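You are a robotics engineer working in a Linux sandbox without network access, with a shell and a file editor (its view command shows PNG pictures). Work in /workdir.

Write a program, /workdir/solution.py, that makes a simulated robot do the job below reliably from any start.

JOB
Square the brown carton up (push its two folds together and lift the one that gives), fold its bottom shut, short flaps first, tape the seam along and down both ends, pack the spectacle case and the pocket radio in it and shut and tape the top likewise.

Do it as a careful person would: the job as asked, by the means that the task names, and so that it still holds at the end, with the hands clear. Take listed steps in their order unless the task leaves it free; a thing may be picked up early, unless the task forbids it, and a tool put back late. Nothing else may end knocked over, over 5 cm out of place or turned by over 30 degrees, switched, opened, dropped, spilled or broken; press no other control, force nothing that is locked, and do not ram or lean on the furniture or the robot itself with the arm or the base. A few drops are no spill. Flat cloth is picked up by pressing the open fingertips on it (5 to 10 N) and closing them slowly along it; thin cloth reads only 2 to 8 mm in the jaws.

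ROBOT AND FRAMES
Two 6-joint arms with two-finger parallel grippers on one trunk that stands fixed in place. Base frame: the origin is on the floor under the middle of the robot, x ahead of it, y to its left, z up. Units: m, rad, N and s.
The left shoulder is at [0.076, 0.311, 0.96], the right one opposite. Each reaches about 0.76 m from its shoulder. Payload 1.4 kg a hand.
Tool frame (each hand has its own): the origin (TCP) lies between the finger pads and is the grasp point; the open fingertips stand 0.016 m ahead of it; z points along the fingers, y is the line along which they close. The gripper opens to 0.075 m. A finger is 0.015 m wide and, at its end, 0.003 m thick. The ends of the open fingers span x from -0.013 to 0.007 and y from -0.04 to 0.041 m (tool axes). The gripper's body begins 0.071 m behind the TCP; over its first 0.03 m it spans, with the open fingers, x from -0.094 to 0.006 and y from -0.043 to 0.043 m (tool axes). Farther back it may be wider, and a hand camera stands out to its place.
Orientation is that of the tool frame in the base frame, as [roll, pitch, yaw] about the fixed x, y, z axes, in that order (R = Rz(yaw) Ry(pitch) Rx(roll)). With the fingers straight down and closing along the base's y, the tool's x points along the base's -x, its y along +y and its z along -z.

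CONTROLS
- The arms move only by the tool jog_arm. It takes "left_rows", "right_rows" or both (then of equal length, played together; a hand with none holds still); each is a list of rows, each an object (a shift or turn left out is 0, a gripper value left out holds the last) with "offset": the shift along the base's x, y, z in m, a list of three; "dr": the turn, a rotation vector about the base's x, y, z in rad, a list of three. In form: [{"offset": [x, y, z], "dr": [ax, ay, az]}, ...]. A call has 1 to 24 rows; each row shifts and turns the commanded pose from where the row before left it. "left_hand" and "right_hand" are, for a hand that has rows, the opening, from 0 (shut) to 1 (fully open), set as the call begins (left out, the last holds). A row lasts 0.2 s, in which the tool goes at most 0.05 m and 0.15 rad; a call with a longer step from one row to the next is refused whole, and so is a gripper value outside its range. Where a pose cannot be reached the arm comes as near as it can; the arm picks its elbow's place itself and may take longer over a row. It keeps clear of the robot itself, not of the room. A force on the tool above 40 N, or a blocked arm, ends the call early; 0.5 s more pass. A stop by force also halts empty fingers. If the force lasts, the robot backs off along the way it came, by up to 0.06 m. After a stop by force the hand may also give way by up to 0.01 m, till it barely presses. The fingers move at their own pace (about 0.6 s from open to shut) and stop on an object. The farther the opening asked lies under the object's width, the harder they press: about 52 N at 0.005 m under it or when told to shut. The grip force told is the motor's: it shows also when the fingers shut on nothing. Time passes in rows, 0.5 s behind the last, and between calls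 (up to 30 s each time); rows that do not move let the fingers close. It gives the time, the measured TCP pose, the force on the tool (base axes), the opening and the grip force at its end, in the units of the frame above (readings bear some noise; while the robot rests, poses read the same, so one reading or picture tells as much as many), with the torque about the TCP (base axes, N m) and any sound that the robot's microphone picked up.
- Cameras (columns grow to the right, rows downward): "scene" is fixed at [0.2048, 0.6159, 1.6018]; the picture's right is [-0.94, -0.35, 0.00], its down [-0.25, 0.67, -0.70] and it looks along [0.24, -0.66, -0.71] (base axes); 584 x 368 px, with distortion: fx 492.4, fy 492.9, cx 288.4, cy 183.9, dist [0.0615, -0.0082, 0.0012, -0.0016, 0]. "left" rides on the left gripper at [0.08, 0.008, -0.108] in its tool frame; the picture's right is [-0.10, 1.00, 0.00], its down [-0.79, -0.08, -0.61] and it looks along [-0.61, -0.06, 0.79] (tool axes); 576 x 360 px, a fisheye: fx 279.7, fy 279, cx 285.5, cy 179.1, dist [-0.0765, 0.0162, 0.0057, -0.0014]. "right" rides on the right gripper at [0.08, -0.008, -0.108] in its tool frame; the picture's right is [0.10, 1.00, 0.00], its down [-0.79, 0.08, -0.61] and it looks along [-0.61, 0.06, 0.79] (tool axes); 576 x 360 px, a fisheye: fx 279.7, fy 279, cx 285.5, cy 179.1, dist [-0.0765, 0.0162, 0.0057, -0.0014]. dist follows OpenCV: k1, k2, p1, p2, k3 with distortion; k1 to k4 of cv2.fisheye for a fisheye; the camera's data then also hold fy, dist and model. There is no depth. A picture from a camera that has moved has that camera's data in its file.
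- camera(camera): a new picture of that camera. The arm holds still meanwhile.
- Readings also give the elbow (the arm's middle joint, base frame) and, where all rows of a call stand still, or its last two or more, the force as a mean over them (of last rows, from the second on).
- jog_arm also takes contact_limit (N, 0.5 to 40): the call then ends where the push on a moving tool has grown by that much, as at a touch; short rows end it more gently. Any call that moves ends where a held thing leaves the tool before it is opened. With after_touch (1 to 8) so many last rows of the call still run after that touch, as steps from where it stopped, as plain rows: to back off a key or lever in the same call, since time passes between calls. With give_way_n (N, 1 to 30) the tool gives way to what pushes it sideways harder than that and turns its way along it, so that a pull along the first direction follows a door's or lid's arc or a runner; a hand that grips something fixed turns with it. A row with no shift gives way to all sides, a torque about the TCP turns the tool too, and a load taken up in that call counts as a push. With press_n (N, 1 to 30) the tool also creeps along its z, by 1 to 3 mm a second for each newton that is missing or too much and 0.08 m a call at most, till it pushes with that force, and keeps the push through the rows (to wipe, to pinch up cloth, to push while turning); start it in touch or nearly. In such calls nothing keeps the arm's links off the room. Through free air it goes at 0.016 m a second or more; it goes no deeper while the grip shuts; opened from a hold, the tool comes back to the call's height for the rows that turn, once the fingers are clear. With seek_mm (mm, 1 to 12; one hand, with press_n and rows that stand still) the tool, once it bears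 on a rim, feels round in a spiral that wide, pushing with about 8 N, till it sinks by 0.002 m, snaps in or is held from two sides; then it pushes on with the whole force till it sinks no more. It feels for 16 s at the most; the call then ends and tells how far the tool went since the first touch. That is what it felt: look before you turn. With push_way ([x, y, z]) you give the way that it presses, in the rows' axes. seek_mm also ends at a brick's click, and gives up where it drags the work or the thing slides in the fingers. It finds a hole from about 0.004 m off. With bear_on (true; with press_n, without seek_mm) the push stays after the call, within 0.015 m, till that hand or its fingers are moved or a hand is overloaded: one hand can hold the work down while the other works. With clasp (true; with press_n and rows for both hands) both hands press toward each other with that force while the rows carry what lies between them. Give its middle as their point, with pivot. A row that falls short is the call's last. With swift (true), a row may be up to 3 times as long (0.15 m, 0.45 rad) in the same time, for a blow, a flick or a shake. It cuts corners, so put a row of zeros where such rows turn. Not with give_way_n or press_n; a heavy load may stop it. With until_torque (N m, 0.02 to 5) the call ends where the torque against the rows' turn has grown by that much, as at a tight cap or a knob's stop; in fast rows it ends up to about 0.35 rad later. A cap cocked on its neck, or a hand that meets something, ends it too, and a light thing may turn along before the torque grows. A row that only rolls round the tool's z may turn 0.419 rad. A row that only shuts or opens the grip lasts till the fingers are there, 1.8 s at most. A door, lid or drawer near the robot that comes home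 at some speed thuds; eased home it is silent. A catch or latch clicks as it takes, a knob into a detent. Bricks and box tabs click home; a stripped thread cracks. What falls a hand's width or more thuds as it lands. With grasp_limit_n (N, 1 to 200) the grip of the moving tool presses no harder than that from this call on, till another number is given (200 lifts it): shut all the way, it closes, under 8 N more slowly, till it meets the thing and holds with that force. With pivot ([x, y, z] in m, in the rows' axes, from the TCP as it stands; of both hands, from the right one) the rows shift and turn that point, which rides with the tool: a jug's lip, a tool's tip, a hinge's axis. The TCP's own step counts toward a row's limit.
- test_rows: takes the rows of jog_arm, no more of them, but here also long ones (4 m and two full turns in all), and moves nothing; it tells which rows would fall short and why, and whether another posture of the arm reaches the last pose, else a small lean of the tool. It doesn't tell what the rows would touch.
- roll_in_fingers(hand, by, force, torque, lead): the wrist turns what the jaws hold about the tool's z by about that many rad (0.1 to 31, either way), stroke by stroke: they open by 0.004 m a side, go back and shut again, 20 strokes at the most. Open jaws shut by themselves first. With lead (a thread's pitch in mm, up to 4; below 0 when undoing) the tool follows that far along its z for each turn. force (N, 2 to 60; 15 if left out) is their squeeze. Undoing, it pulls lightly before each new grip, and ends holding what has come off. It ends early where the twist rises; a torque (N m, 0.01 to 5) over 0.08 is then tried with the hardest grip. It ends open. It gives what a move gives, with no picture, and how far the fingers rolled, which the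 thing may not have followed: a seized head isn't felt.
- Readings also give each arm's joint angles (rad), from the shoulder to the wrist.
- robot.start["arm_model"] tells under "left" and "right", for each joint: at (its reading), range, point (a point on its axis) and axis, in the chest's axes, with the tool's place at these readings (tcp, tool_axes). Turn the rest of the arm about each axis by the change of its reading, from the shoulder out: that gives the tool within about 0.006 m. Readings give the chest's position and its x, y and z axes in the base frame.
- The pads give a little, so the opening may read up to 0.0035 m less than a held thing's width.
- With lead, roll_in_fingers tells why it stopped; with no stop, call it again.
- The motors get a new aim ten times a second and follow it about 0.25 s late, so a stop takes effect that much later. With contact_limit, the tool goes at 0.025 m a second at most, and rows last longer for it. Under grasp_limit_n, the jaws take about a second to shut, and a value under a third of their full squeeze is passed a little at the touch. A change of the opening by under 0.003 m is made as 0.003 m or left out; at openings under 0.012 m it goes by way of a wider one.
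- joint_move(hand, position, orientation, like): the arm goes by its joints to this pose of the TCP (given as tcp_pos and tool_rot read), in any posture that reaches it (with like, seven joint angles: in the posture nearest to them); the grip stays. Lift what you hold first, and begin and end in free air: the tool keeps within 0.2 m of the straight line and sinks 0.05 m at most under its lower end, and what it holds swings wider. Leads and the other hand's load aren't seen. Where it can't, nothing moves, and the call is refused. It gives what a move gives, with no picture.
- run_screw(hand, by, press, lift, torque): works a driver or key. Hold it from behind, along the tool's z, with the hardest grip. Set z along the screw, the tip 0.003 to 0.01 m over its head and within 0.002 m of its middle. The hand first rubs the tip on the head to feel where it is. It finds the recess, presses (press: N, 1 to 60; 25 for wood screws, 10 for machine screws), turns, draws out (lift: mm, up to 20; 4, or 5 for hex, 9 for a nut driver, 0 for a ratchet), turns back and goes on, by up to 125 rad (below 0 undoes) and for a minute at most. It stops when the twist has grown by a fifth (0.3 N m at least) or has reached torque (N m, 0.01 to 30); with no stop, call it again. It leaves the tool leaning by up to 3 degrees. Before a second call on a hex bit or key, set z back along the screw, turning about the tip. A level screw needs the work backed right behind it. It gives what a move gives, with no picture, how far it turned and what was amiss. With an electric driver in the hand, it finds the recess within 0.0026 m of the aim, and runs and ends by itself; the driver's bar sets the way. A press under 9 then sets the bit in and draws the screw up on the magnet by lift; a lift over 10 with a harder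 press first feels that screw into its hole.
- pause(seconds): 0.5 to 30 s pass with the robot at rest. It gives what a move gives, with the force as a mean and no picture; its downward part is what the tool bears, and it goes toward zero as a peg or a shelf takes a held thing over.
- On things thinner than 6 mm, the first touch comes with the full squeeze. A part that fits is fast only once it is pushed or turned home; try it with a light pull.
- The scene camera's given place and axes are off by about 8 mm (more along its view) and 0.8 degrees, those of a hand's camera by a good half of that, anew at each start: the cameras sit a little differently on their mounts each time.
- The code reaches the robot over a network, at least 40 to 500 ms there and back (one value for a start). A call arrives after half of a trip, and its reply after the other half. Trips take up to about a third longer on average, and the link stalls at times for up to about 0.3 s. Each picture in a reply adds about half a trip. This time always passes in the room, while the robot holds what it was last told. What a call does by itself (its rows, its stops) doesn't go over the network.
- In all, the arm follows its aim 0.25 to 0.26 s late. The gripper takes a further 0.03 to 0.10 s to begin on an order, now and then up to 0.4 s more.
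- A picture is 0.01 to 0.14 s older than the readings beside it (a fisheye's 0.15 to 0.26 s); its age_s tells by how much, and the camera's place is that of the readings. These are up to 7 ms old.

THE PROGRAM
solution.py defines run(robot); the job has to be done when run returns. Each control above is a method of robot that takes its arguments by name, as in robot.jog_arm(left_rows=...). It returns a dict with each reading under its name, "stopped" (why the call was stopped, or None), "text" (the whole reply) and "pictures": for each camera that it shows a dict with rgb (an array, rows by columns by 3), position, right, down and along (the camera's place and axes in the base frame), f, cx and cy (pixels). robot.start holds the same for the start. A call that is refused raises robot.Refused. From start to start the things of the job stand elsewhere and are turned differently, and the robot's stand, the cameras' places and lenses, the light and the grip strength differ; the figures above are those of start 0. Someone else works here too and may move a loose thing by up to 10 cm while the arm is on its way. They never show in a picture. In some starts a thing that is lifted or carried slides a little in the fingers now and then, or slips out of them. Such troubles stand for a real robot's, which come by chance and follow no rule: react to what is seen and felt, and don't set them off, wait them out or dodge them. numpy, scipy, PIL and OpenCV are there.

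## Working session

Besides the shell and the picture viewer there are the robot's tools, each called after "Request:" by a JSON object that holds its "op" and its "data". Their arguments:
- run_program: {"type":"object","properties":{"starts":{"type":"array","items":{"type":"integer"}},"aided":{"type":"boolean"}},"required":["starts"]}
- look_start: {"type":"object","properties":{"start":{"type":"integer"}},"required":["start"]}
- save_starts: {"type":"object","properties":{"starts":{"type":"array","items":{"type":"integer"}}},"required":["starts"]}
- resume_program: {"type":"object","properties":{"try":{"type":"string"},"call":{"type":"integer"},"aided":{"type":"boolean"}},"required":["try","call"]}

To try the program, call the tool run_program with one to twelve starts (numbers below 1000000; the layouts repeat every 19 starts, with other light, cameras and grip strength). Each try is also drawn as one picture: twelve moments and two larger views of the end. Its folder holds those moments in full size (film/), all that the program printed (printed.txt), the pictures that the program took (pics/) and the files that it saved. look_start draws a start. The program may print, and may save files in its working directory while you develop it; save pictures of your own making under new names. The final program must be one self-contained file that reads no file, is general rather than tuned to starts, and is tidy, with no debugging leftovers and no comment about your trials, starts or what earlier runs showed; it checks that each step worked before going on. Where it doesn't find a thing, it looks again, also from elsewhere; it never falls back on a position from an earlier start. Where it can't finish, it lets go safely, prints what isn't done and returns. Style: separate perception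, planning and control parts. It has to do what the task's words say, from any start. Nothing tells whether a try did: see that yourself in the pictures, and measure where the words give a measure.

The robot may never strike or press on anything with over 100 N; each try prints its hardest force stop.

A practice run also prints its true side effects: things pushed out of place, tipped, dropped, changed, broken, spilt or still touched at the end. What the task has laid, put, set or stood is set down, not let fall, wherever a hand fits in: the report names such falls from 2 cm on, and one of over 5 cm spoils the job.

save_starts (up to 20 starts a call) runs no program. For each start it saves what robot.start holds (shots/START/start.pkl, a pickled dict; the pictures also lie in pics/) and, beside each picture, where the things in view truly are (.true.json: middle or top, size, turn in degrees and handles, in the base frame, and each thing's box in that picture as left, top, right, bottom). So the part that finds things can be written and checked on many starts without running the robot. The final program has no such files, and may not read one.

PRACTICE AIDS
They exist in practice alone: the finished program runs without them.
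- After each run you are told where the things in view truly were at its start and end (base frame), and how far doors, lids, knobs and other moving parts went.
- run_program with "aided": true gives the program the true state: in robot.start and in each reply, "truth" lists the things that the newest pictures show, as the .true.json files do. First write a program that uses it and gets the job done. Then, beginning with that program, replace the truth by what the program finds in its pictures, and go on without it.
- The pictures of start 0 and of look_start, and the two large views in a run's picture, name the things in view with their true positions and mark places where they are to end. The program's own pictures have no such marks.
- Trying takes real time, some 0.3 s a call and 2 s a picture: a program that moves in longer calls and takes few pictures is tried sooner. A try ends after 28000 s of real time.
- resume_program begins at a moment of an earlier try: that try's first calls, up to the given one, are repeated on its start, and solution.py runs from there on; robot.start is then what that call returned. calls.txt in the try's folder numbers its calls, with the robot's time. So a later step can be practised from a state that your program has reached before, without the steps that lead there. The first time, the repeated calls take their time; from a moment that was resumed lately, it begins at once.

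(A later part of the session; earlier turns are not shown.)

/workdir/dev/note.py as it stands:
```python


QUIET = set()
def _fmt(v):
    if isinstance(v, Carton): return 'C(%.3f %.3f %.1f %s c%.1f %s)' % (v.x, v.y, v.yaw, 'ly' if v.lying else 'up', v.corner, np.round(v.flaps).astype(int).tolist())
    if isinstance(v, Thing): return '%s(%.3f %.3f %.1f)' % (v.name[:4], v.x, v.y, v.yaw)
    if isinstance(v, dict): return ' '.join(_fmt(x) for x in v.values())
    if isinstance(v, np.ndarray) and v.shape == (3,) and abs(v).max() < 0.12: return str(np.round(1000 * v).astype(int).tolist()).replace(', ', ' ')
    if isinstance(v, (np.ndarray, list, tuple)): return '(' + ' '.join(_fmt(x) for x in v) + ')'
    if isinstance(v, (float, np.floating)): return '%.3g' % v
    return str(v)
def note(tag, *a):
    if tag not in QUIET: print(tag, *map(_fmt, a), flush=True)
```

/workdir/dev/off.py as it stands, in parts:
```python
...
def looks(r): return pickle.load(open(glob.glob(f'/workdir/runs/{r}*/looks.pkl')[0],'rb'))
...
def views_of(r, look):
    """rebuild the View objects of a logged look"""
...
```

```bash
cd /workdir; cat > /tmp/a.py <<'E'
exec(open('/workdir/dev/off.py').read())
r='096_start83'; rows=[]
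for c in (423,434,439,465):
    L=[l for l in looks(r) if l['call']==c][0]; V,cal=views_of(r,L)
    rows.append(np.hstack([cv2.resize(v.lens['rgb'],(448,280),interpolation=cv2.INTER_AREA) for v in V]))
Image.fromarray((255*(np.vstack(rows)/255)**0.75).astype(np.uint8)).save('/tmp/v.png')
E
python /tmp/a.py; sed -n '/^class Grasp/,/^class Seam/p;/^class Packing/,/^def drawing_for/p' dev/src/5_planning.py
```

```text
class Grasp:
    """How the tool sits on a kind of thing: the TCP and the tool's axes in the thing's own frame."""
    kind: type
    point: np.ndarray
    axes: np.ndarray

    BACK = 0.1

    @property
    def opening(self):
        return min(self.kind.width + 0.035, OPEN)

    def in_tool(self, points):
        return (points - self.point) @ self.axes

    def shape(self):
        """Spheres round the hand and the thing, in the tool frame."""
        spheres = self.kind.own_spheres()
        spheres[:, :3] = self.in_tool(spheres[:, :3])
        return np.vstack([hand_spheres(self.kind.width), spheres])

    def held(self, tcp, axes):
        """The thing in a hand with that pose."""
        return Held(self.kind, tcp + axes @ self.in_tool(ZERO), axes @ self.axes.T)

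    def on(self, thing, up=0.0, force=ZERO):
        """The aim that holds the thing where it is, or above that."""
        return Aim(thing.centre + up * UP, thing.axes @ self.axes, force, self.in_tool(ZERO))

    def before(self, thing, back=BACK):
        """The aim from which the open fingers go straight to the thing, and from which their camera sees it."""
        aim = self.on(thing)
        return aim.moved(-back * unit(aim.axes[:, 2] - 0.15 * UP))

    def stations(self, thing):
        """The aims before, at and after the taking of a thing."""
        return [self.before(thing), self.on(thing), self.on(thing, 0.06)]

    def skewed(self, hand, thing, boxes):
        """The grasp, turned as little as will let the hand reach a thing; the closing fingers then turn the thing.

        Also gives how easy that is.
        """
        def axes(skews):
            return turned(np.radians(skews) @ np.eye(3)[[0, 2]]) @ self.axes

        def rate(skews):
            tcp = poses_of(self.stations(thing))[0]
            eases = ease(hand, tcp, np.stack([thing.axes @ axes(skews)] * 3, 1), [boxes] * 3, hand_spheres(self.opening))
            return np.minimum(eases.min(-1), 0.55) - norm(skews) / 50

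        score, skew = maximise(rate, (0, 0), (10, 10), 40, 5)
        return replace(self, axes=axes(skew)), score


CARRYINGS = [Grasp(Gun, np.array([ahead, 0, 0]), tool(0, tilt)) for ahead, tilt in ((0, 20), (0.012, 31), (0.02, 41))]
TAPING = Grasp(Gun, np.array([0.028, 0, 0.002]), tool(0, 14, 180))
RIM_PINCHES = [Grasp(Tray, np.array([along, across, 0.014]), tool(turn, tilt)) for along in (-0.108, 0.108)
               for across in (-0.04, 0.04) for turn in (-90, 90) for tilt in (10, 18, 26, 34)]


def taking_ease(hand, grasps, thing, boxes):
    """How easily a hand takes a thing in each of the grasps."""
    tcp, axes = map(np.array, zip(*(poses_of(grasp.stations(thing)) for grasp in grasps)))
    return ease(hand, tcp, axes, [boxes] * 3, hand_spheres(grasps[0].opening)).min(-1)


class Seam:
class Packing:
    """How the left hand stands an item in the carton: toward its right end, clear of the left flap's sweep.

    The item is gripped near that end, so that the hand's camera fits in too, and leans so that the fingers do.
    """
    BERTHS = {Case: (0.03, 0.025, 10, 0.038), Radio: (0.042, -0.032, -10, 0.025), FlatRadio: (0.042, -0.034, -16, 0.025)}

    def __init__(self, kind, turn=0, tilt=41):
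        self.kind, self.turn = kind, turn
        self.along, self.across, self.lean, ahead = self.BERTHS[kind]
        self.grasp = Grasp(kind, ahead * heading(turn) + max(kind.half[2] - 0.013, 0.023 - kind.half[2]) * UP, tool(turn, tilt))

    def way(self, carton):
        """The item over the flaps, within them, and in its place."""
        stations = ((self.kind.half[0] - 0.093, 0.6, 0.187), (self.along, 0.8, 0.135), (self.along, 1, 2 * CARD + 0.002))
        return [self.kind(*(carton.place + along * carton.along + share * self.across * carton.across)[:2],
                          carton.yaw + self.turn, TABLE + up, share * self.lean * cos(self.turn))
                for along, share, up in stations]

    def retaking(self, item, carton):
        """How the hand must have an item that lies in the carton: it leans the more, the nearer that is to a wall."""
        there = self.way(carton)[-1]
        place = item.place + (there.place - item.place) @ item.along * item.along
        lean = np.degrees(np.arctan((place - carton.place) @ there.across / 0.095))
        return replace(there.at(place, there.yaw + wrap(item.yaw - there.yaw, 180)), lean=lean)

    def ease(self, stations, boxes):
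        aims = [self.grasp.on(item) for item in stations]
        return ease('left', *poses_of(aims), [boxes] * len(aims), hand_spheres(self.kind.width + 0.01)).min()


PACKINGS = {kind: [Packing(kind, turn, tilt) for tilt in (39, 44, 49) for turn in (0, 180)] for kind in Packing.BERTHS}


def packing_for(item, carton, boxes):
    """The way round, and the hand's tilt, at which an item is most easily taken and stood in the carton."""
    def rate(packing):
        taking = packing.grasp.skewed('left', item, boxes + carton.hull())[1]
        return round(min(taking, packing.ease(packing.way(carton), boxes)), 2)

    note('packing for', [rate(packing) for packing in PACKINGS[type(item)]])
    return max(PACKINGS[type(item)], key=rate)


def is_berthed(item, carton):
    """Whether an item in the carton is out of the left flap's sweep; the case must also leave room for the radio."""
    core = core_of(item)[0]
    corners = (core.centre + lattice((-1, 1), (-1, 1), 1) * core.half @ core.axes.T - carton.centre) @ carton.axes
    from_hinge = np.hypot(corners[:, 0] + HALF_LENGTH, HINGE_HEIGHT[LEFT] - corners[:, 2]).min() - item.rounding
    return from_hinge > FLAP - 0.007 and (not isinstance(item, Case) or corners[:, 1].min() - item.rounding > -0.024)


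def drawing_for(item, carton, boxes):
```

```bash
cd /workdir; ls dev dev/src; wc -l dev/src/*; ls runs | tail -15
```

```text
dev:
at.py
build.sh
c1.py
c2.py
c3.py
c4.py
c5.py
c6.py
dry.py
dry.sh
e1.py
e10.py
e11.py
e12.py
e13.py
e14.py
e15.py
e16.py
e17.py
e18.py
e19.py
e2.py
e20.py
e21.py
e22.py
e23.py
e24.py
e25.py
e26.py
e27.py
e3.py
e4.py
e5.py
e6.py
e7.py
e8.py
e9.py
ed.py
fake.py
go.sh
h_at.py
h_drop.py
h_peek.py
h_roll.py
h_sq.py
h_trace.py
h_x1.py
h_x2.py
hook.py
lay.py
lay2.py
lay3.py
layouts.pkl
lib0.py
lib1.py
lib2.py
lib3.py
lib4.py
lib5.py
lib6.py
mk.sh
mklay.py
mont.py
note.py
off.py
plan.py
q1.py
q2.py
q3.py
q4.py
q5.py
q6.py
q7.py
s1.py
s2.py
s3.py
s4.py
sim.py
simr.py
src
survey.py
t0.py
t1.py
t2.py
tails.py
tru.py

dev/src:
1_geometry.py
2_robot.py
3_things.py
4_perception.py
5_planning.py
6_control.py
7_skills.py
8_job.py
   140 dev/src/1_geometry.py
   104 dev/src/2_robot.py
   345 dev/src/3_things.py
   337 dev/src/4_perception.py
   740 dev/src/5_planning.py
   257 dev/src/6_control.py
   613 dev/src/7_skills.py
   228 dev/src/8_job.py
  2764 total
092_start34
093_start34
094_start45
095_start20
095_start21
095_start22
095_start28
095_start35
095_start64
096_start38
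096_start42
096_start43
096_start53
096_start67
096_start83
```

View /tmp/v.png

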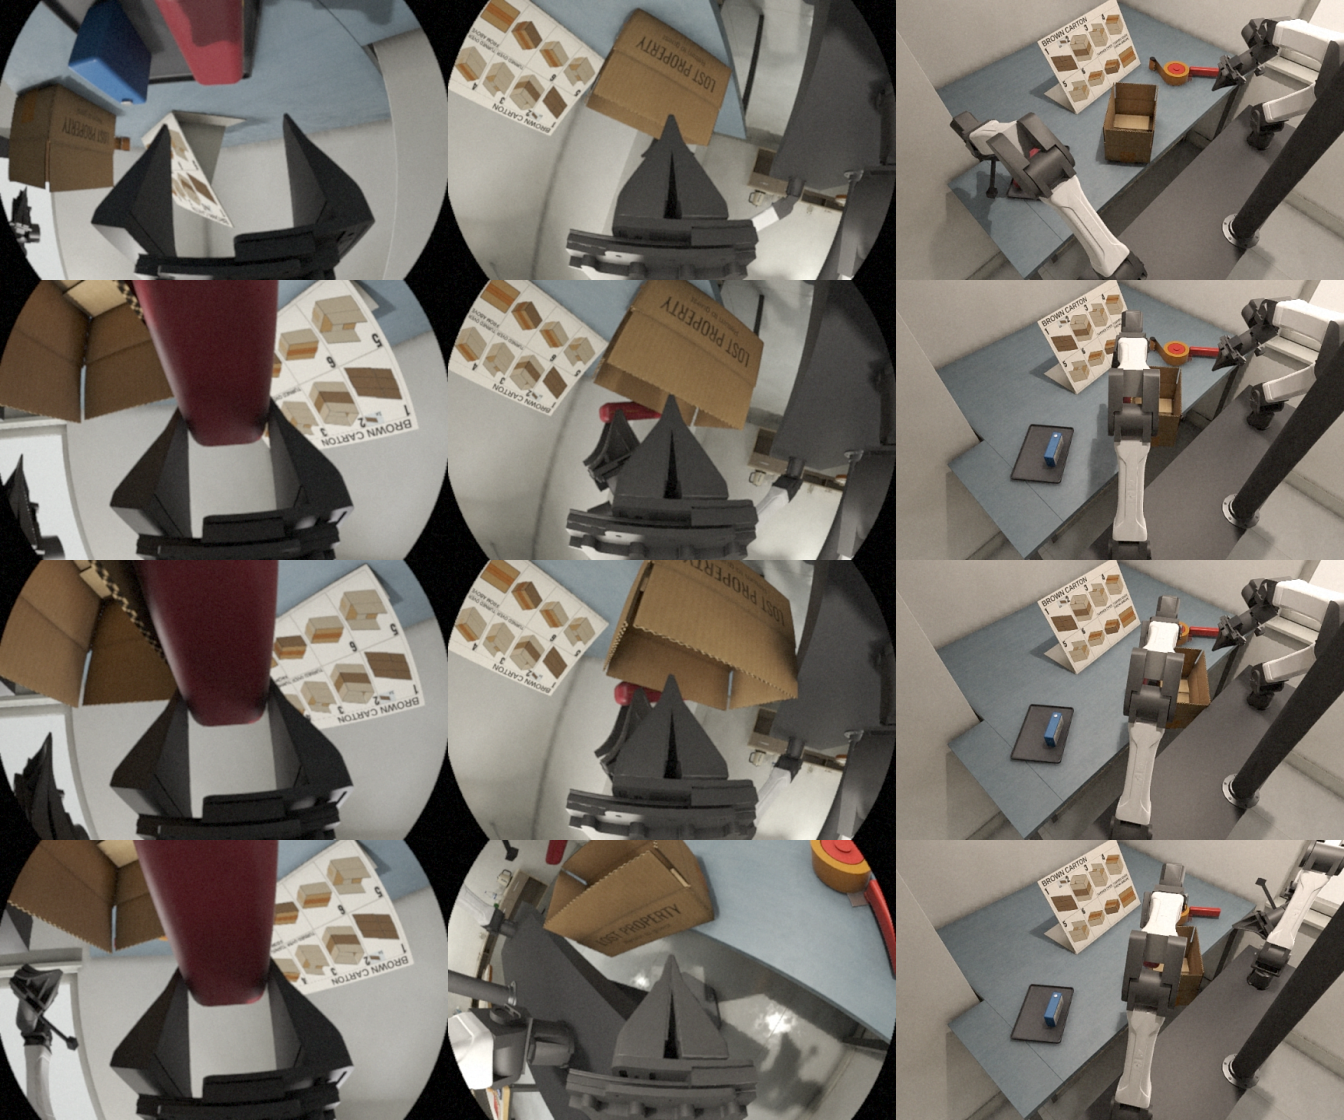

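```bash
cd /workdir/dev/src; cat 1_geometry.py 2_robot.py
```

```text
"""Squares up a flat carton, tapes its bottom shut, packs it and tapes its top shut, with two arms.

Lengths are in metres, forces in newtons; angles are in degrees unless they belong to a joint or a rotation vector.
The parts, in order: geometry, the robot's model, the things' models, perception, planning, control, skills, the job.
"""
from collections import namedtuple
from copy import copy
from dataclasses import dataclass, field, replace
from itertools import pairwise

import cv2
import numpy as np
from scipy.spatial.transform import Rotation


class Trouble(Exception):
    """A step did not come out as it should."""


# ======================================================================================================================
# Geometry
# ======================================================================================================================
UP = np.array([0.0, 0.0, 1.0])
ZERO = np.zeros(3)
TABLE = 0.735
Box = namedtuple('Box', 'centre axes half')


def norm(v):
    return np.linalg.norm(v, axis=-1)


def unit(v):
    return np.asarray(v, float) / (norm(v)[..., None] + 1e-12)


def cos(degrees):
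    return np.cos(np.radians(degrees))


def sin(degrees):
    return np.sin(np.radians(degrees))


def wrap(degrees, period=360):
    return (degrees + period / 2) % period - period / 2


def heading(degrees):
    return np.array([cos(degrees), sin(degrees), 0.0])


def bearing(v):
    return np.degrees(np.arctan2(v[1], v[0]))


def about(axis, radians):
    """Rotation matrices about the x (0), y (1) or z (2) axis."""
    radians = np.asarray(radians, float)
    i, j = (axis + 1) % 3, (axis + 2) % 3
    m = np.zeros(radians.shape + (3, 3))
    m[..., axis, axis] = 1
    m[..., i, i] = m[..., j, j] = np.cos(radians)
    m[..., j, i] = np.sin(radians)
    m[..., i, j] = -m[..., j, i]
    return m


def yawed(degrees):
    return about(2, np.radians(degrees))


def turned(vector):
    """Rotation matrices of rotation vectors."""
    vector = np.array(vector, float)
    return Rotation.from_rotvec(vector.reshape(-1, 3)).as_matrix().reshape(vector.shape + (3,))


def turn_between(a, b):
    return Rotation.from_matrix(b @ np.swapaxes(a, -1, -2)).as_rotvec()


def frame(z, x):
    """The axes whose z is given and whose x is as near to the given one as can be."""
    z = unit(z)
    y = unit(np.cross(z, x))
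    return np.stack([np.cross(y, z), y, z], -1)


def tool(yaw, tilt, roll=0):
    """Tool axes: fingers down, then rolled about themselves and swung out by tilt toward the heading yaw."""
    return yawed(yaw) @ about(1, -np.radians(tilt)) @ yawed(roll) @ np.diag([-1.0, 1.0, -1.0])


def span(low, high):
    return Box(np.add(low, high) / 2, np.eye(3), np.subtract(high, low) / 2)


def placed(boxes, origin, axes):
    return [Box(origin + axes @ b.centre, axes @ b.axes, b.half) for b in boxes]


def box_distance(points, boxes):
    """Signed distance from each point to the nearest box."""
    nearest = np.full(points.shape[:-1], 9.0)
    for box in boxes:
        d = np.abs((points - box.centre) @ box.axes) - box.half
        nearest = np.minimum(nearest, norm(np.maximum(d, 0)) + np.minimum(d.max(-1), 0))
    return nearest


def plan_distance(a, b):
    """How far two boxes lie apart as seen from above; below 0 by how much they overlap."""
    ways = np.vstack([a.axes.T, b.axes.T]) * [1, 1, 0]
    ways = unit(ways[norm(ways) > 0.5])
    return (np.abs(ways @ (a.centre - b.centre)) - np.abs(ways @ a.axes) @ a.half - np.abs(ways @ b.axes) @ b.half).max()


def sphere_distance(points, spheres):
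    """Distance from each point to the nearest sphere; a sphere is a row x, y, z, radius."""
    centres = spheres[:, :3]
    squares = (points ** 2).sum(-1)[..., None] - 2 * points @ centres.T + (centres ** 2).sum(-1)
    return (np.sqrt(np.maximum(squares, 0)) - spheres[:, 3]).min(-1)


def maximise(score, start, spread, count=64, rounds=8):
    """Cross-entropy search; score takes rows of parameters. Gives the best score and its parameters."""
    rng = np.random.default_rng(0)
    mean, spread = np.array(start, float), np.array(spread, float)
    best = (-np.inf, mean)
    for _ in range(rounds):
        trials = mean + spread * rng.normal(size=(count, len(mean)))
        trials[0] = best[1]
        scores = score(trials)
        elite = np.argsort(-scores)[:count // 8]
        best = (scores[elite[0]], trials[elite[0]])
        mean, spread = trials[elite].mean(0), 0.7 * trials[elite].std(0) + 0.3 * spread
    return best


# ======================================================================================================================
# The robot's model
# ======================================================================================================================
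HANDS = ('left', 'right')
OTHER = {'left': 'right', 'right': 'left'}
SIDES = {'left': -1, 'right': 1}
OPEN = 0.075
TIP = np.array([-0.003, 0.0, 0.016])
TRUNK = span((-0.3, -0.39, 0), (0.163, 0.39, 0.893))


class Arm:
    """Joints: a yaw, three pitches, the wrist's yaw and its roll. At zero the upper arm stands, the rest is level."""
    LOW = np.array([-2.58, -1.536, -1.25, -1.536, -1.5, -2.06])
    HIGH = np.array([2.58, 2.06, 1.483, 1.536, 1.5, 2.06])
    STIFFNESS = np.array([80.0, 80.0, 80.0, 10.0, 10.0, 10.0])
    SHOULDER, UPPER, FORE, WRIST = 0.02, 0.264, np.array([0.245, 0.0, 0.06]), 0.074
    FLANGE = np.array([[0.0, 0.0, 1.0], [0.0, 1.0, 0.0], [-1.0, 0.0, 0.0]])
    TCP = np.array([0.044, 0.0, 0.1663])
    LINK_RADII = np.array([0.036, 0.04, 0.04, 0.045, 0.05])

    def __init__(self, base):
        self.base = np.array(base)

    def chain(self, q):
        """The TCP, the tool's axes, and a point and the direction of each joint's axis."""
        plane = about(2, q[..., 0])
        upper, fore, link = (plane @ about(1, q[..., 1:k].sum(-1)) for k in (2, 3, 4))
        shoulder = self.base + self.SHOULDER * plane[..., 0]
        elbow = shoulder + self.UPPER * upper[..., 2]
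        wrist = elbow + fore @ self.FORE
        flange = wrist + self.WRIST * link[..., 0]
        axes = link @ about(2, q[..., 4]) @ about(0, q[..., 5]) @ self.FLANGE
        points = np.stack([0 * shoulder + self.base, shoulder, elbow, wrist, flange, flange], -2)
        ways = np.stack([plane[..., 2], plane[..., 1], plane[..., 1], plane[..., 1], link[..., 2], axes[..., 2]], -2)
        return flange + axes @ self.TCP, axes, points, ways

    def pose(self, q):
        return self.chain(q)[:2]

    def solve(self, tcp, axes):
        """The joint angles for a pose, and by how much they stay within their ranges."""
        flange = tcp - axes @ self.TCP - self.base
        yaw = np.arctan2(flange[..., 1], flange[..., 0])
        m = about(2, -yaw) @ axes @ self.FLANGE.T
        pitch = np.arctan2(-m[..., 2, 0], m[..., 0, 0])
        out = norm(flange[..., :2]) - self.SHOULDER - self.WRIST * np.cos(pitch)
        up = flange[..., 2] + self.WRIST * np.sin(pitch)
        a, b, c = self.UPPER, norm(self.FORE), np.hypot(out, up)
        bend = np.arccos(np.clip((c * c - a * a - b * b) / (2 * a * b), -1, 1))
        shoulder = np.arctan2(out, up) - np.arctan2(b * np.sin(bend), a + b * np.cos(bend))
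        elbow = bend - np.pi / 2 + np.arctan2(self.FORE[2], self.FORE[0])
        q = np.stack([yaw, shoulder, elbow, wrap(pitch - shoulder - elbow, 2 * np.pi),
                      np.arcsin(np.clip(m[..., 1, 0], -1, 1)), np.arctan2(-m[..., 1, 2], m[..., 1, 1])], -1)
        return q, np.minimum(np.minimum(q - self.LOW, self.HIGH - q).min(-1), 10 * (a + b - c))

    def lead(self, q, at, force):
        """How far the joints' aims must lie ahead of q for the tool's point `at` to push with a force."""
        tcp, axes, points, ways = self.chain(q)
        return np.cross(ways, (tcp + axes @ at)[..., None, :] - points) @ force / self.STIFFNESS

    def spheres(self, q, hand):
        """Spheres round the hand (given in its own frame) and the links, in the base frame."""
        tcp, axes, points, ways = self.chain(q)
        elbow, wrist = points[..., 2, :], points[..., 3, :]
        motor = points[..., 4, :] + 0.055 * ways[..., 4, :]
        links = np.stack([motor] + [wrist + (elbow - wrist) * t for t in np.linspace(0, 1, 4)], -2)
        centres = np.concatenate([tcp[..., None, :] + hand[:, :3] @ np.swapaxes(axes, -1, -2), links], -2)
        radii = np.broadcast_to(np.r_[hand[:, 3], self.LINK_RADII][:, None], centres.shape[:-1] + (1,))
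        return np.concatenate([centres, radii], -1)


ARMS = {'left': Arm((0.06, 0.3, 0.96)), 'right': Arm((0.06, -0.3, 0.96))}


def read_pose(reading, hand):
    return np.array(reading[hand + '_tcp_pos']), Rotation.from_euler('xyz', reading[hand + '_tool_rot']).as_matrix()


def read_joints(reading, hand):
    return ARMS[hand].solve(*read_pose(reading, hand))[0]


def hand_spheres(gap):
    """Spheres that fill the wedge-shaped fingers, the gripper's body and the camera on its stalk."""
    fingers = ((0.0, (-0.022, 0.003), 0.002, 0.003), (-0.02, (-0.043, -0.02, 0.002), 0.005, 0.005),
               (-0.04, (-0.065, -0.035, 0.0), 0.009, 0.008), (-0.058, (-0.083, -0.045, -0.007), 0.015, 0.014))
    spheres = [(x, side * (gap / 2 + y), z, r) for z, xs, y, r in fingers for x in xs for side in (-1, 1)]
    spheres += [(x, y, -0.085, 0.016) for x in (-0.08, -0.045, -0.008) for y in (-0.033, 0, 0.033)]
    spheres += [(-0.044, 0, z, 0.034) for z in (-0.12, -0.15, -0.18)]
    return np.array(spheres + [(0.09, 0, -0.118, 0.018), (0.06, 0, -0.12, 0.008), (0.03, 0, -0.12, 0.008)])


def tip_toward(axes, way):
    """The point of the shut fingertips that first meets a surface lying in that direction."""
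    return TIP + np.array([0.005, 0.002, 0]) * np.clip(way @ axes / 0.25, -1, 1)


def camera_mount(hand):
    """The hand camera's place and its axes (right, down, along) in the tool frame."""
    side = SIDES[hand]
    return np.array([0.08, -0.008 * side, -0.108]), frame([-0.61, 0.06 * side, 0.79], [0.1 * side, 1, 0])
```

```bash
cd /workdir/dev/src; cat 3_things.py
```

```text
# ======================================================================================================================
# The things' models
# ======================================================================================================================
CARD = 0.0033
HALF_LENGTH, HALF_WIDTH, HALF_HEIGHT, FLAP = 0.11, 0.075, 0.0456, 0.0764
END, SIDE, RIM = HALF_LENGTH + CARD, HALF_WIDTH + CARD, HALF_HEIGHT + CARD
LEFT, RIGHT, NEAR, FAR = range(4)
OUTWARD = np.array([(-1.0, 0, 0), (1.0, 0, 0), (0, -1.0, 0), (0, 1.0, 0)])
HINGE_HEIGHT = np.array([0.0416, 0.0416, HALF_HEIGHT, HALF_HEIGHT])


@dataclass(frozen=True)
class Thing:
    """Something on the table. It is made of boxes (`parts`) with rounded edges and shows in one `colour`.

    `leeway` is how far each of its parameters may be off, `roaming` how far round its place it is sought. `probes` are
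    points in its own level frame, each set with the colour that it shows; `HUB` is the middle of the most striking.
    `PLAIN` is about the share of its outline that shows in its colour.
    """
    x: float
    y: float
    yaw: float

    HUB, PLAIN, rounding = ZERO, 1.0, 0.0
    leeway, roaming = (0.05, 0.05, 20.0), (0.12, 0.12, 35)

    @property
    def place(self):
        return np.array([self.x, self.y, 0.0])

    @property
    def along(self):
        return heading(self.yaw)

    @property
    def across(self):
        return heading(self.yaw + 90)

    @property
    def axes(self):
        return yawed(self.yaw)

    def at(self, place, yaw):
        return replace(self, x=place[0], y=place[1], yaw=yaw)

    def toward(self, other, share):
        return self.at(self.place + share * (other.place - self.place), self.yaw + share * (other.yaw - self.yaw))

    def apart(self, other):
        """How far the other lies from this one, a degree of turn counting as two millimetres."""
        return np.hypot(norm(other.place - self.place), 0.002 * (other.yaw - self.yaw))

    def varied(self, by):
        return replace(self, x=self.x + by[0], y=self.y + by[1], yaw=self.yaw + by[2])

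    def hull(self):
        return self.parts()

    def fallen(self):
        """The other states that the thing may be in after it has slipped out of the fingers here."""
        return ()


def lattice(xs, ys, z):
    return np.array([(x, y, z) for x in xs for y in ys])


def ring(half_x, half_y, z):
    return np.vstack([lattice(np.linspace(-half_x, half_x, 7), (-half_y, half_y), z),
                      lattice((-half_x, half_x), np.linspace(-half_y, half_y, 6)[1:-1], z)])


@dataclass(frozen=True)
class Carton(Thing):
    """The carton, standing or lying on a long wall with one mouth toward the robot.

    Its x axis runs along it to the right, its z axis out of the upper (or near) mouth. `corner` is the angle between
    its walls, `flaps` are the angles by which the flaps of that mouth are folded in, `shut` tells of the other mouth.
    """
    lying: bool = True
    corner: float = 90.0
    flaps: tuple = (0.0, 0.0, 0.0, 0.0)
    shut: bool = False

    name, colour = 'carton', 'brown'

    @property
    def leeway(self):
        corner = 0.1 if self.shut else 12.0 if self.lying and self.corner > 6 else 2.0
        return (0.05, 0.05, 20.0, corner) + (1.0 if self.lying else 10.0,) * 4

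    def varied(self, by):
        return replace(super().varied(by), corner=self.corner + by[3], flaps=tuple(np.add(self.flaps, by[4:])))

    def probes(self):
        corners = lattice((-0.85, 0, 0.85), (-0.88, 0, 0.88), 0)
        return [(np.vstack([b.centre + corners * b.half @ b.axes.T for b in self.at(ZERO, 0).parts()]), 'brown')]

    @property
    def axes(self):
        return yawed(self.yaw) @ about(0, np.pi / 2 * self.lying)

    @property
    def depth(self):
        """From the middle to the lower (or far) end."""
        return RIM if self.shut else HALF_HEIGHT + FLAP

    @property
    def centre(self):
        standing = CARD + HALF_WIDTH * sin(self.corner) if self.lying else self.depth
        return self.place + (TABLE + standing) * UP

    @property
    def top(self):
        return self.centre + RIM * UP

    def folded(self, angles):
        """The carton with some of its flaps, given by wall, at other angles."""
        return replace(self, flaps=tuple(angles.get(wall, angle) for wall, angle in enumerate(self.flaps)))

    def holds(self, thing):
        return not self.lying and (np.abs((thing.place - self.place) @ self.axes[:, :2]) < (HALF_LENGTH, HALF_WIDTH)).all()

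    def hinge(self, wall):
        """The middle of a wall's inner face and that face's outward normal, in the carton's own frame."""
        slant = np.array([cos(self.corner), sin(self.corner), 0.0])
        if wall in (NEAR, FAR):
            return OUTWARD[wall][1] * HALF_WIDTH * slant, OUTWARD[wall]
        return OUTWARD[wall] * HALF_LENGTH, OUTWARD[wall][0] * np.cross(slant, UP)

    def flap(self, wall, angle, mouth=1):
        """A flap's hinge, its direction from there and its outer face's normal, in the carton's own frame."""
        middle, out = self.hinge(wall)
        way = mouth * UP * cos(angle) - out * sin(angle)
        return middle + mouth * HINGE_HEIGHT[wall] * UP, way, out * cos(angle) + mouth * UP * sin(angle)

    def on_flap(self, wall, angle, reach, side=0.0):
        """A point on a flap's outer face, `reach` from the hinge and `side` along it, and the face's normal."""
        hinge, way, normal = self.flap(wall, angle)
        point = hinge + reach * way + CARD * normal + side * np.array([wall >= NEAR, wall < NEAR, 0])
        return self.centre + self.axes @ point, self.axes @ normal

    def own_parts(self):
        """For each wall: the wall, its upper flap and its lower one."""
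        boxes = []
        for wall in range(4):
            middle, out = self.hinge(wall)
            half = HALF_WIDTH if wall < NEAR else HALF_LENGTH
            boxes.append(Box(middle + out * CARD / 2, frame(out, UP), np.array([HINGE_HEIGHT[wall], half, CARD / 2])))
            for mouth, angle in ((1, self.flaps[wall]), (-1, 90 * self.shut)):
                hinge, way, normal = self.flap(wall, angle, mouth)
                boxes.append(Box(hinge + way * FLAP / 2 + normal * CARD / 2, frame(normal, way),
                                 np.array([FLAP / 2, half - 0.002, CARD / 2])))
        return boxes

    def parts(self):
        return placed(self.own_parts(), self.centre, self.axes)

    def hull(self):
        rise = HALF_HEIGHT + CARD + FLAP * max(cos(min(self.flaps)), 0)
        half = np.array([END + HALF_WIDTH * abs(cos(self.corner)), HALF_WIDTH * sin(self.corner) + CARD,
                         (rise + self.depth) / 2])
        return placed([Box((rise - self.depth) / 2 * UP, np.eye(3), half)], self.centre, self.axes)


@dataclass(frozen=True)
class Item(Thing):
    """A block-shaped thing that stands on a surface at height `base`; its x axis is its long one."""
    base: float = TABLE + 0.004
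    lean: float = 0.0

    WEIGHT, SQUEEZE, MASS_CENTRE, roaming = 1.2, 25, ZERO, (0.2, 0.2, 90)

    @property
    def centre(self):
        return self.place + (self.base + self.half[2]) * UP

    @property
    def axes(self):
        return yawed(self.yaw) @ about(0, np.radians(self.lean))

    @classmethod
    def own_spheres(cls):
        length, width, height = cls.half
        radius = min(width, height)
        corners = np.vstack([lattice(np.linspace(-1, 1, 4), (-1, 1), z) for z in (-1, 1)]) * np.subtract(cls.half, radius)
        return np.unique(np.column_stack([corners, np.full(len(corners), radius)]), axis=0)

    @classmethod
    def own_parts(cls):
        return [Box(ZERO, np.eye(3), np.array(cls.half))]

    def parts(self):
        return placed(self.own_parts(), self.centre, self.axes)

    def probes(self):
        layers = [lattice(np.linspace(-0.88, 0.88, 9), (-0.6, 0, 0.6), level) * self.half for level in (2, 0.8)]
        return [(layer + (self.base - 0.4 * self.rounding) * UP, self.colour) for layer in layers]

    def fallen(self):
        return [kind(self.x, self.y, self.yaw) for kind in Item.__subclasses__() if kind.name == self.name]


class Case(Item):
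    name, colour, half, rounding, width = 'spectacle case', 'red', (0.075, 0.026, 0.018), 0.0115, 0.052


class Radio(Item):
    name, colour, half, rounding, width = 'pocket radio', 'blue', (0.05, 0.015, 0.0285), 0.004, 0.03
    PLAIN = 0.82


class FlatRadio(Item):
    name, colour, half, rounding, width = 'pocket radio', 'blue', (0.05, 0.0285, 0.015), 0.004, 0.057
    PLAIN = 0.82


class Tray(Thing):
    """The shallow tray in which the items lie. Its x axis is its long one; `width` is that of its rim."""
    name, colour, width = 'tray', 'black', 0.004

    @property
    def centre(self):
        return self.place + (TABLE + 0.007) * UP

    def parts(self):
        return [Box(self.centre, self.axes, np.array([0.11, 0.08, 0.007]))]

    def probes(self):
        return [(ring(0.103, 0.073, TABLE + 0.01), 'dark'), (ring(0.123, 0.093, TABLE + 0.005), 'table')]

    def carries(self, item, there):
        """Where an item in the tray is when the tray has been moved to another place."""
        turn = there.yaw - self.yaw
        return item.at(there.place + yawed(turn) @ (item.place - self.place), item.yaw + turn)


class Leaflet(Thing):
    """The folded sheet that stands behind the work like a tent; its origin is the middle of its front foot."""
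    name = 'leaflet'

    def parts(self):
        face = Box(np.array([0, 0.052, TABLE + 0.131]), about(0, np.radians(-20)), np.array([0.21, 0.004, 0.141]))
        return placed([face, span((-0.21, 0.09, TABLE), (0.21, 0.193, TABLE + 0.265))], self.place, yawed(self.yaw))

    def probes(self):
        def on_face(xs, rises):
            return np.array([(x, 0.364 * rise, TABLE + rise) for x in xs for rise in rises])

        margin = [on_face(np.linspace(-0.2, 0.2, 11), [0.008]), on_face((-0.202, 0.202), np.linspace(0.03, 0.24, 6))]
        drawings = on_face(np.add.outer((-0.145, -0.045, 0.055, 0.155), (-0.01, 0.01)).ravel(), (0.055, 0.07, 0.16, 0.175))
        beside = [lattice(np.linspace(-0.2, 0.2, 11), [-0.015], TABLE), lattice((-0.23, 0.23), (0, 0.04, 0.08), TABLE)]
        return [(np.vstack(margin), 'paper'), (drawings, 'brown'), (np.vstack(beside), 'worktop')]


class Gun(Thing):
    """The tape gun on its side. Its origin is where it is gripped, its x axis runs along the handle to the roller."""
    name, colour, rounding, width = 'tape gun', 'warm', 0.001, 0.022

    HEIGHT, WEIGHT, SQUEEZE = 0.021, 5.0, 200
    ROLL, ROLL_RADIUS = np.array([0.111, 0.027, 0.009]), 0.053
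    ROLLER, ROLLER_RADIUS = np.array([0.216, -0.032, 0.008]), 0.012
    MASS_CENTRE, HUB, roaming = np.array([0.085, 0.018, 0.008]), ROLL, (0.15, 0.15, 180)
    HANDLE = span((-0.079, -0.011, -0.007), (0.043, 0.011, 0.023))
    RUN = Box(np.array([0.184, 0.003, 0.008]), yawed(-62), np.array([0.054, 0.0012, 0.024]))

    @property
    def centre(self):
        return self.place + (TABLE + self.HEIGHT) * UP

    @classmethod
    def own_parts(cls):
        """The handle, the tape's run to the roller, and the roll as a twelve-sided prism."""
        half = np.array([cls.ROLL_RADIUS * 0.983, cls.ROLL_RADIUS * 0.263 + 0.002, 0.026])
        return [cls.HANDLE, cls.RUN] + [Box(cls.ROLL, yawed(a), half) for a in range(0, 180, 30)]

    @classmethod
    def own_spheres(cls):
        spheres = [(x, 0, z, 0.014) for x in (-0.068, -0.035, 0, 0.035) for z in (-0.004, 0.02)]
        spheres += [(*(cls.ROLL + 0.028 * heading(a)), 0.031) for a in range(0, 360, 60)]
        nose = ((0.216, -0.032), (0.193, -0.012), (0.17, -0.002))
        return np.array(spheres + [(x, y, z, 0.013) for x, y in nose for z in (-0.009, 0.025)])

    def parts(self):
        return placed(self.own_parts(), self.centre, self.axes)

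    def probes(self):
        top = self.ROLL + (TABLE + self.HEIGHT + 0.026) * UP
        circle = np.array([heading(a) for a in range(0, 360, 30)])
        handle = lattice(np.linspace(-0.072, 0.036, 8), (-0.005, 0.005), TABLE + self.HEIGHT + 0.018)
        return [(np.vstack([handle, top + 0.022 * circle]), 'red'), (top + 0.044 * circle, 'brown')]

    def hull(self):
        body = [self.HANDLE, Box(self.ROLL, np.eye(3), np.array([0.05, 0.05, 0.029])),
                span((0.14, -0.044, -0.021), (0.228, 0.01, 0.035))]
        return placed(body, self.centre, self.axes)


class Held:
    """A kind of thing between fingers that close along its y axis. It can slide there, and pivot about that axis."""
    colour, PLAIN, leeway = 'bright', 0.88, (0.01, 0.004, 0.008, 1.5, 10.0, 1.5)

    def __init__(self, kind, centre, axes):
        self.kind, self.centre, self.axes, self.rounding = kind, centre, axes, kind.rounding

    def varied(self, by):
        return Held(self.kind, self.centre + self.axes @ by[:3], self.axes @ turned(np.radians(by[3:])))

    def parts(self):
        return placed(self.kind.own_parts(), self.centre, self.axes)


class World:
    """What is known of the table: the things on it by name, its front and left edges, and the places to be kept free.

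    After a move that may have failed, a thing has other states in which it may be, until it is seen again.
    """

    def __init__(self):
        self.things, self.otherwise, self.front, self.left, self.reserved = {}, {}, None, None, []

    @property
    def carton(self):
        return self.things[Carton.name]

    @property
    def items(self):
        return [thing for thing in self.things.values() if isinstance(thing, Item)]

    def put(self, thing, *otherwise):
        self.things[thing.name], self.otherwise[thing.name] = thing, otherwise

    def without(self, *names):
        world = copy(self)
        world.things = {name: thing for name, thing in self.things.items() if name not in names}
        return world

    def obstacles(self, *without):
        return [box for thing in self.without(*without).things.values() for box in thing.hull()]

    def surroundings(self, *without):
        """All obstacles but the carton."""
        return self.obstacles(Carton.name, *without)
```

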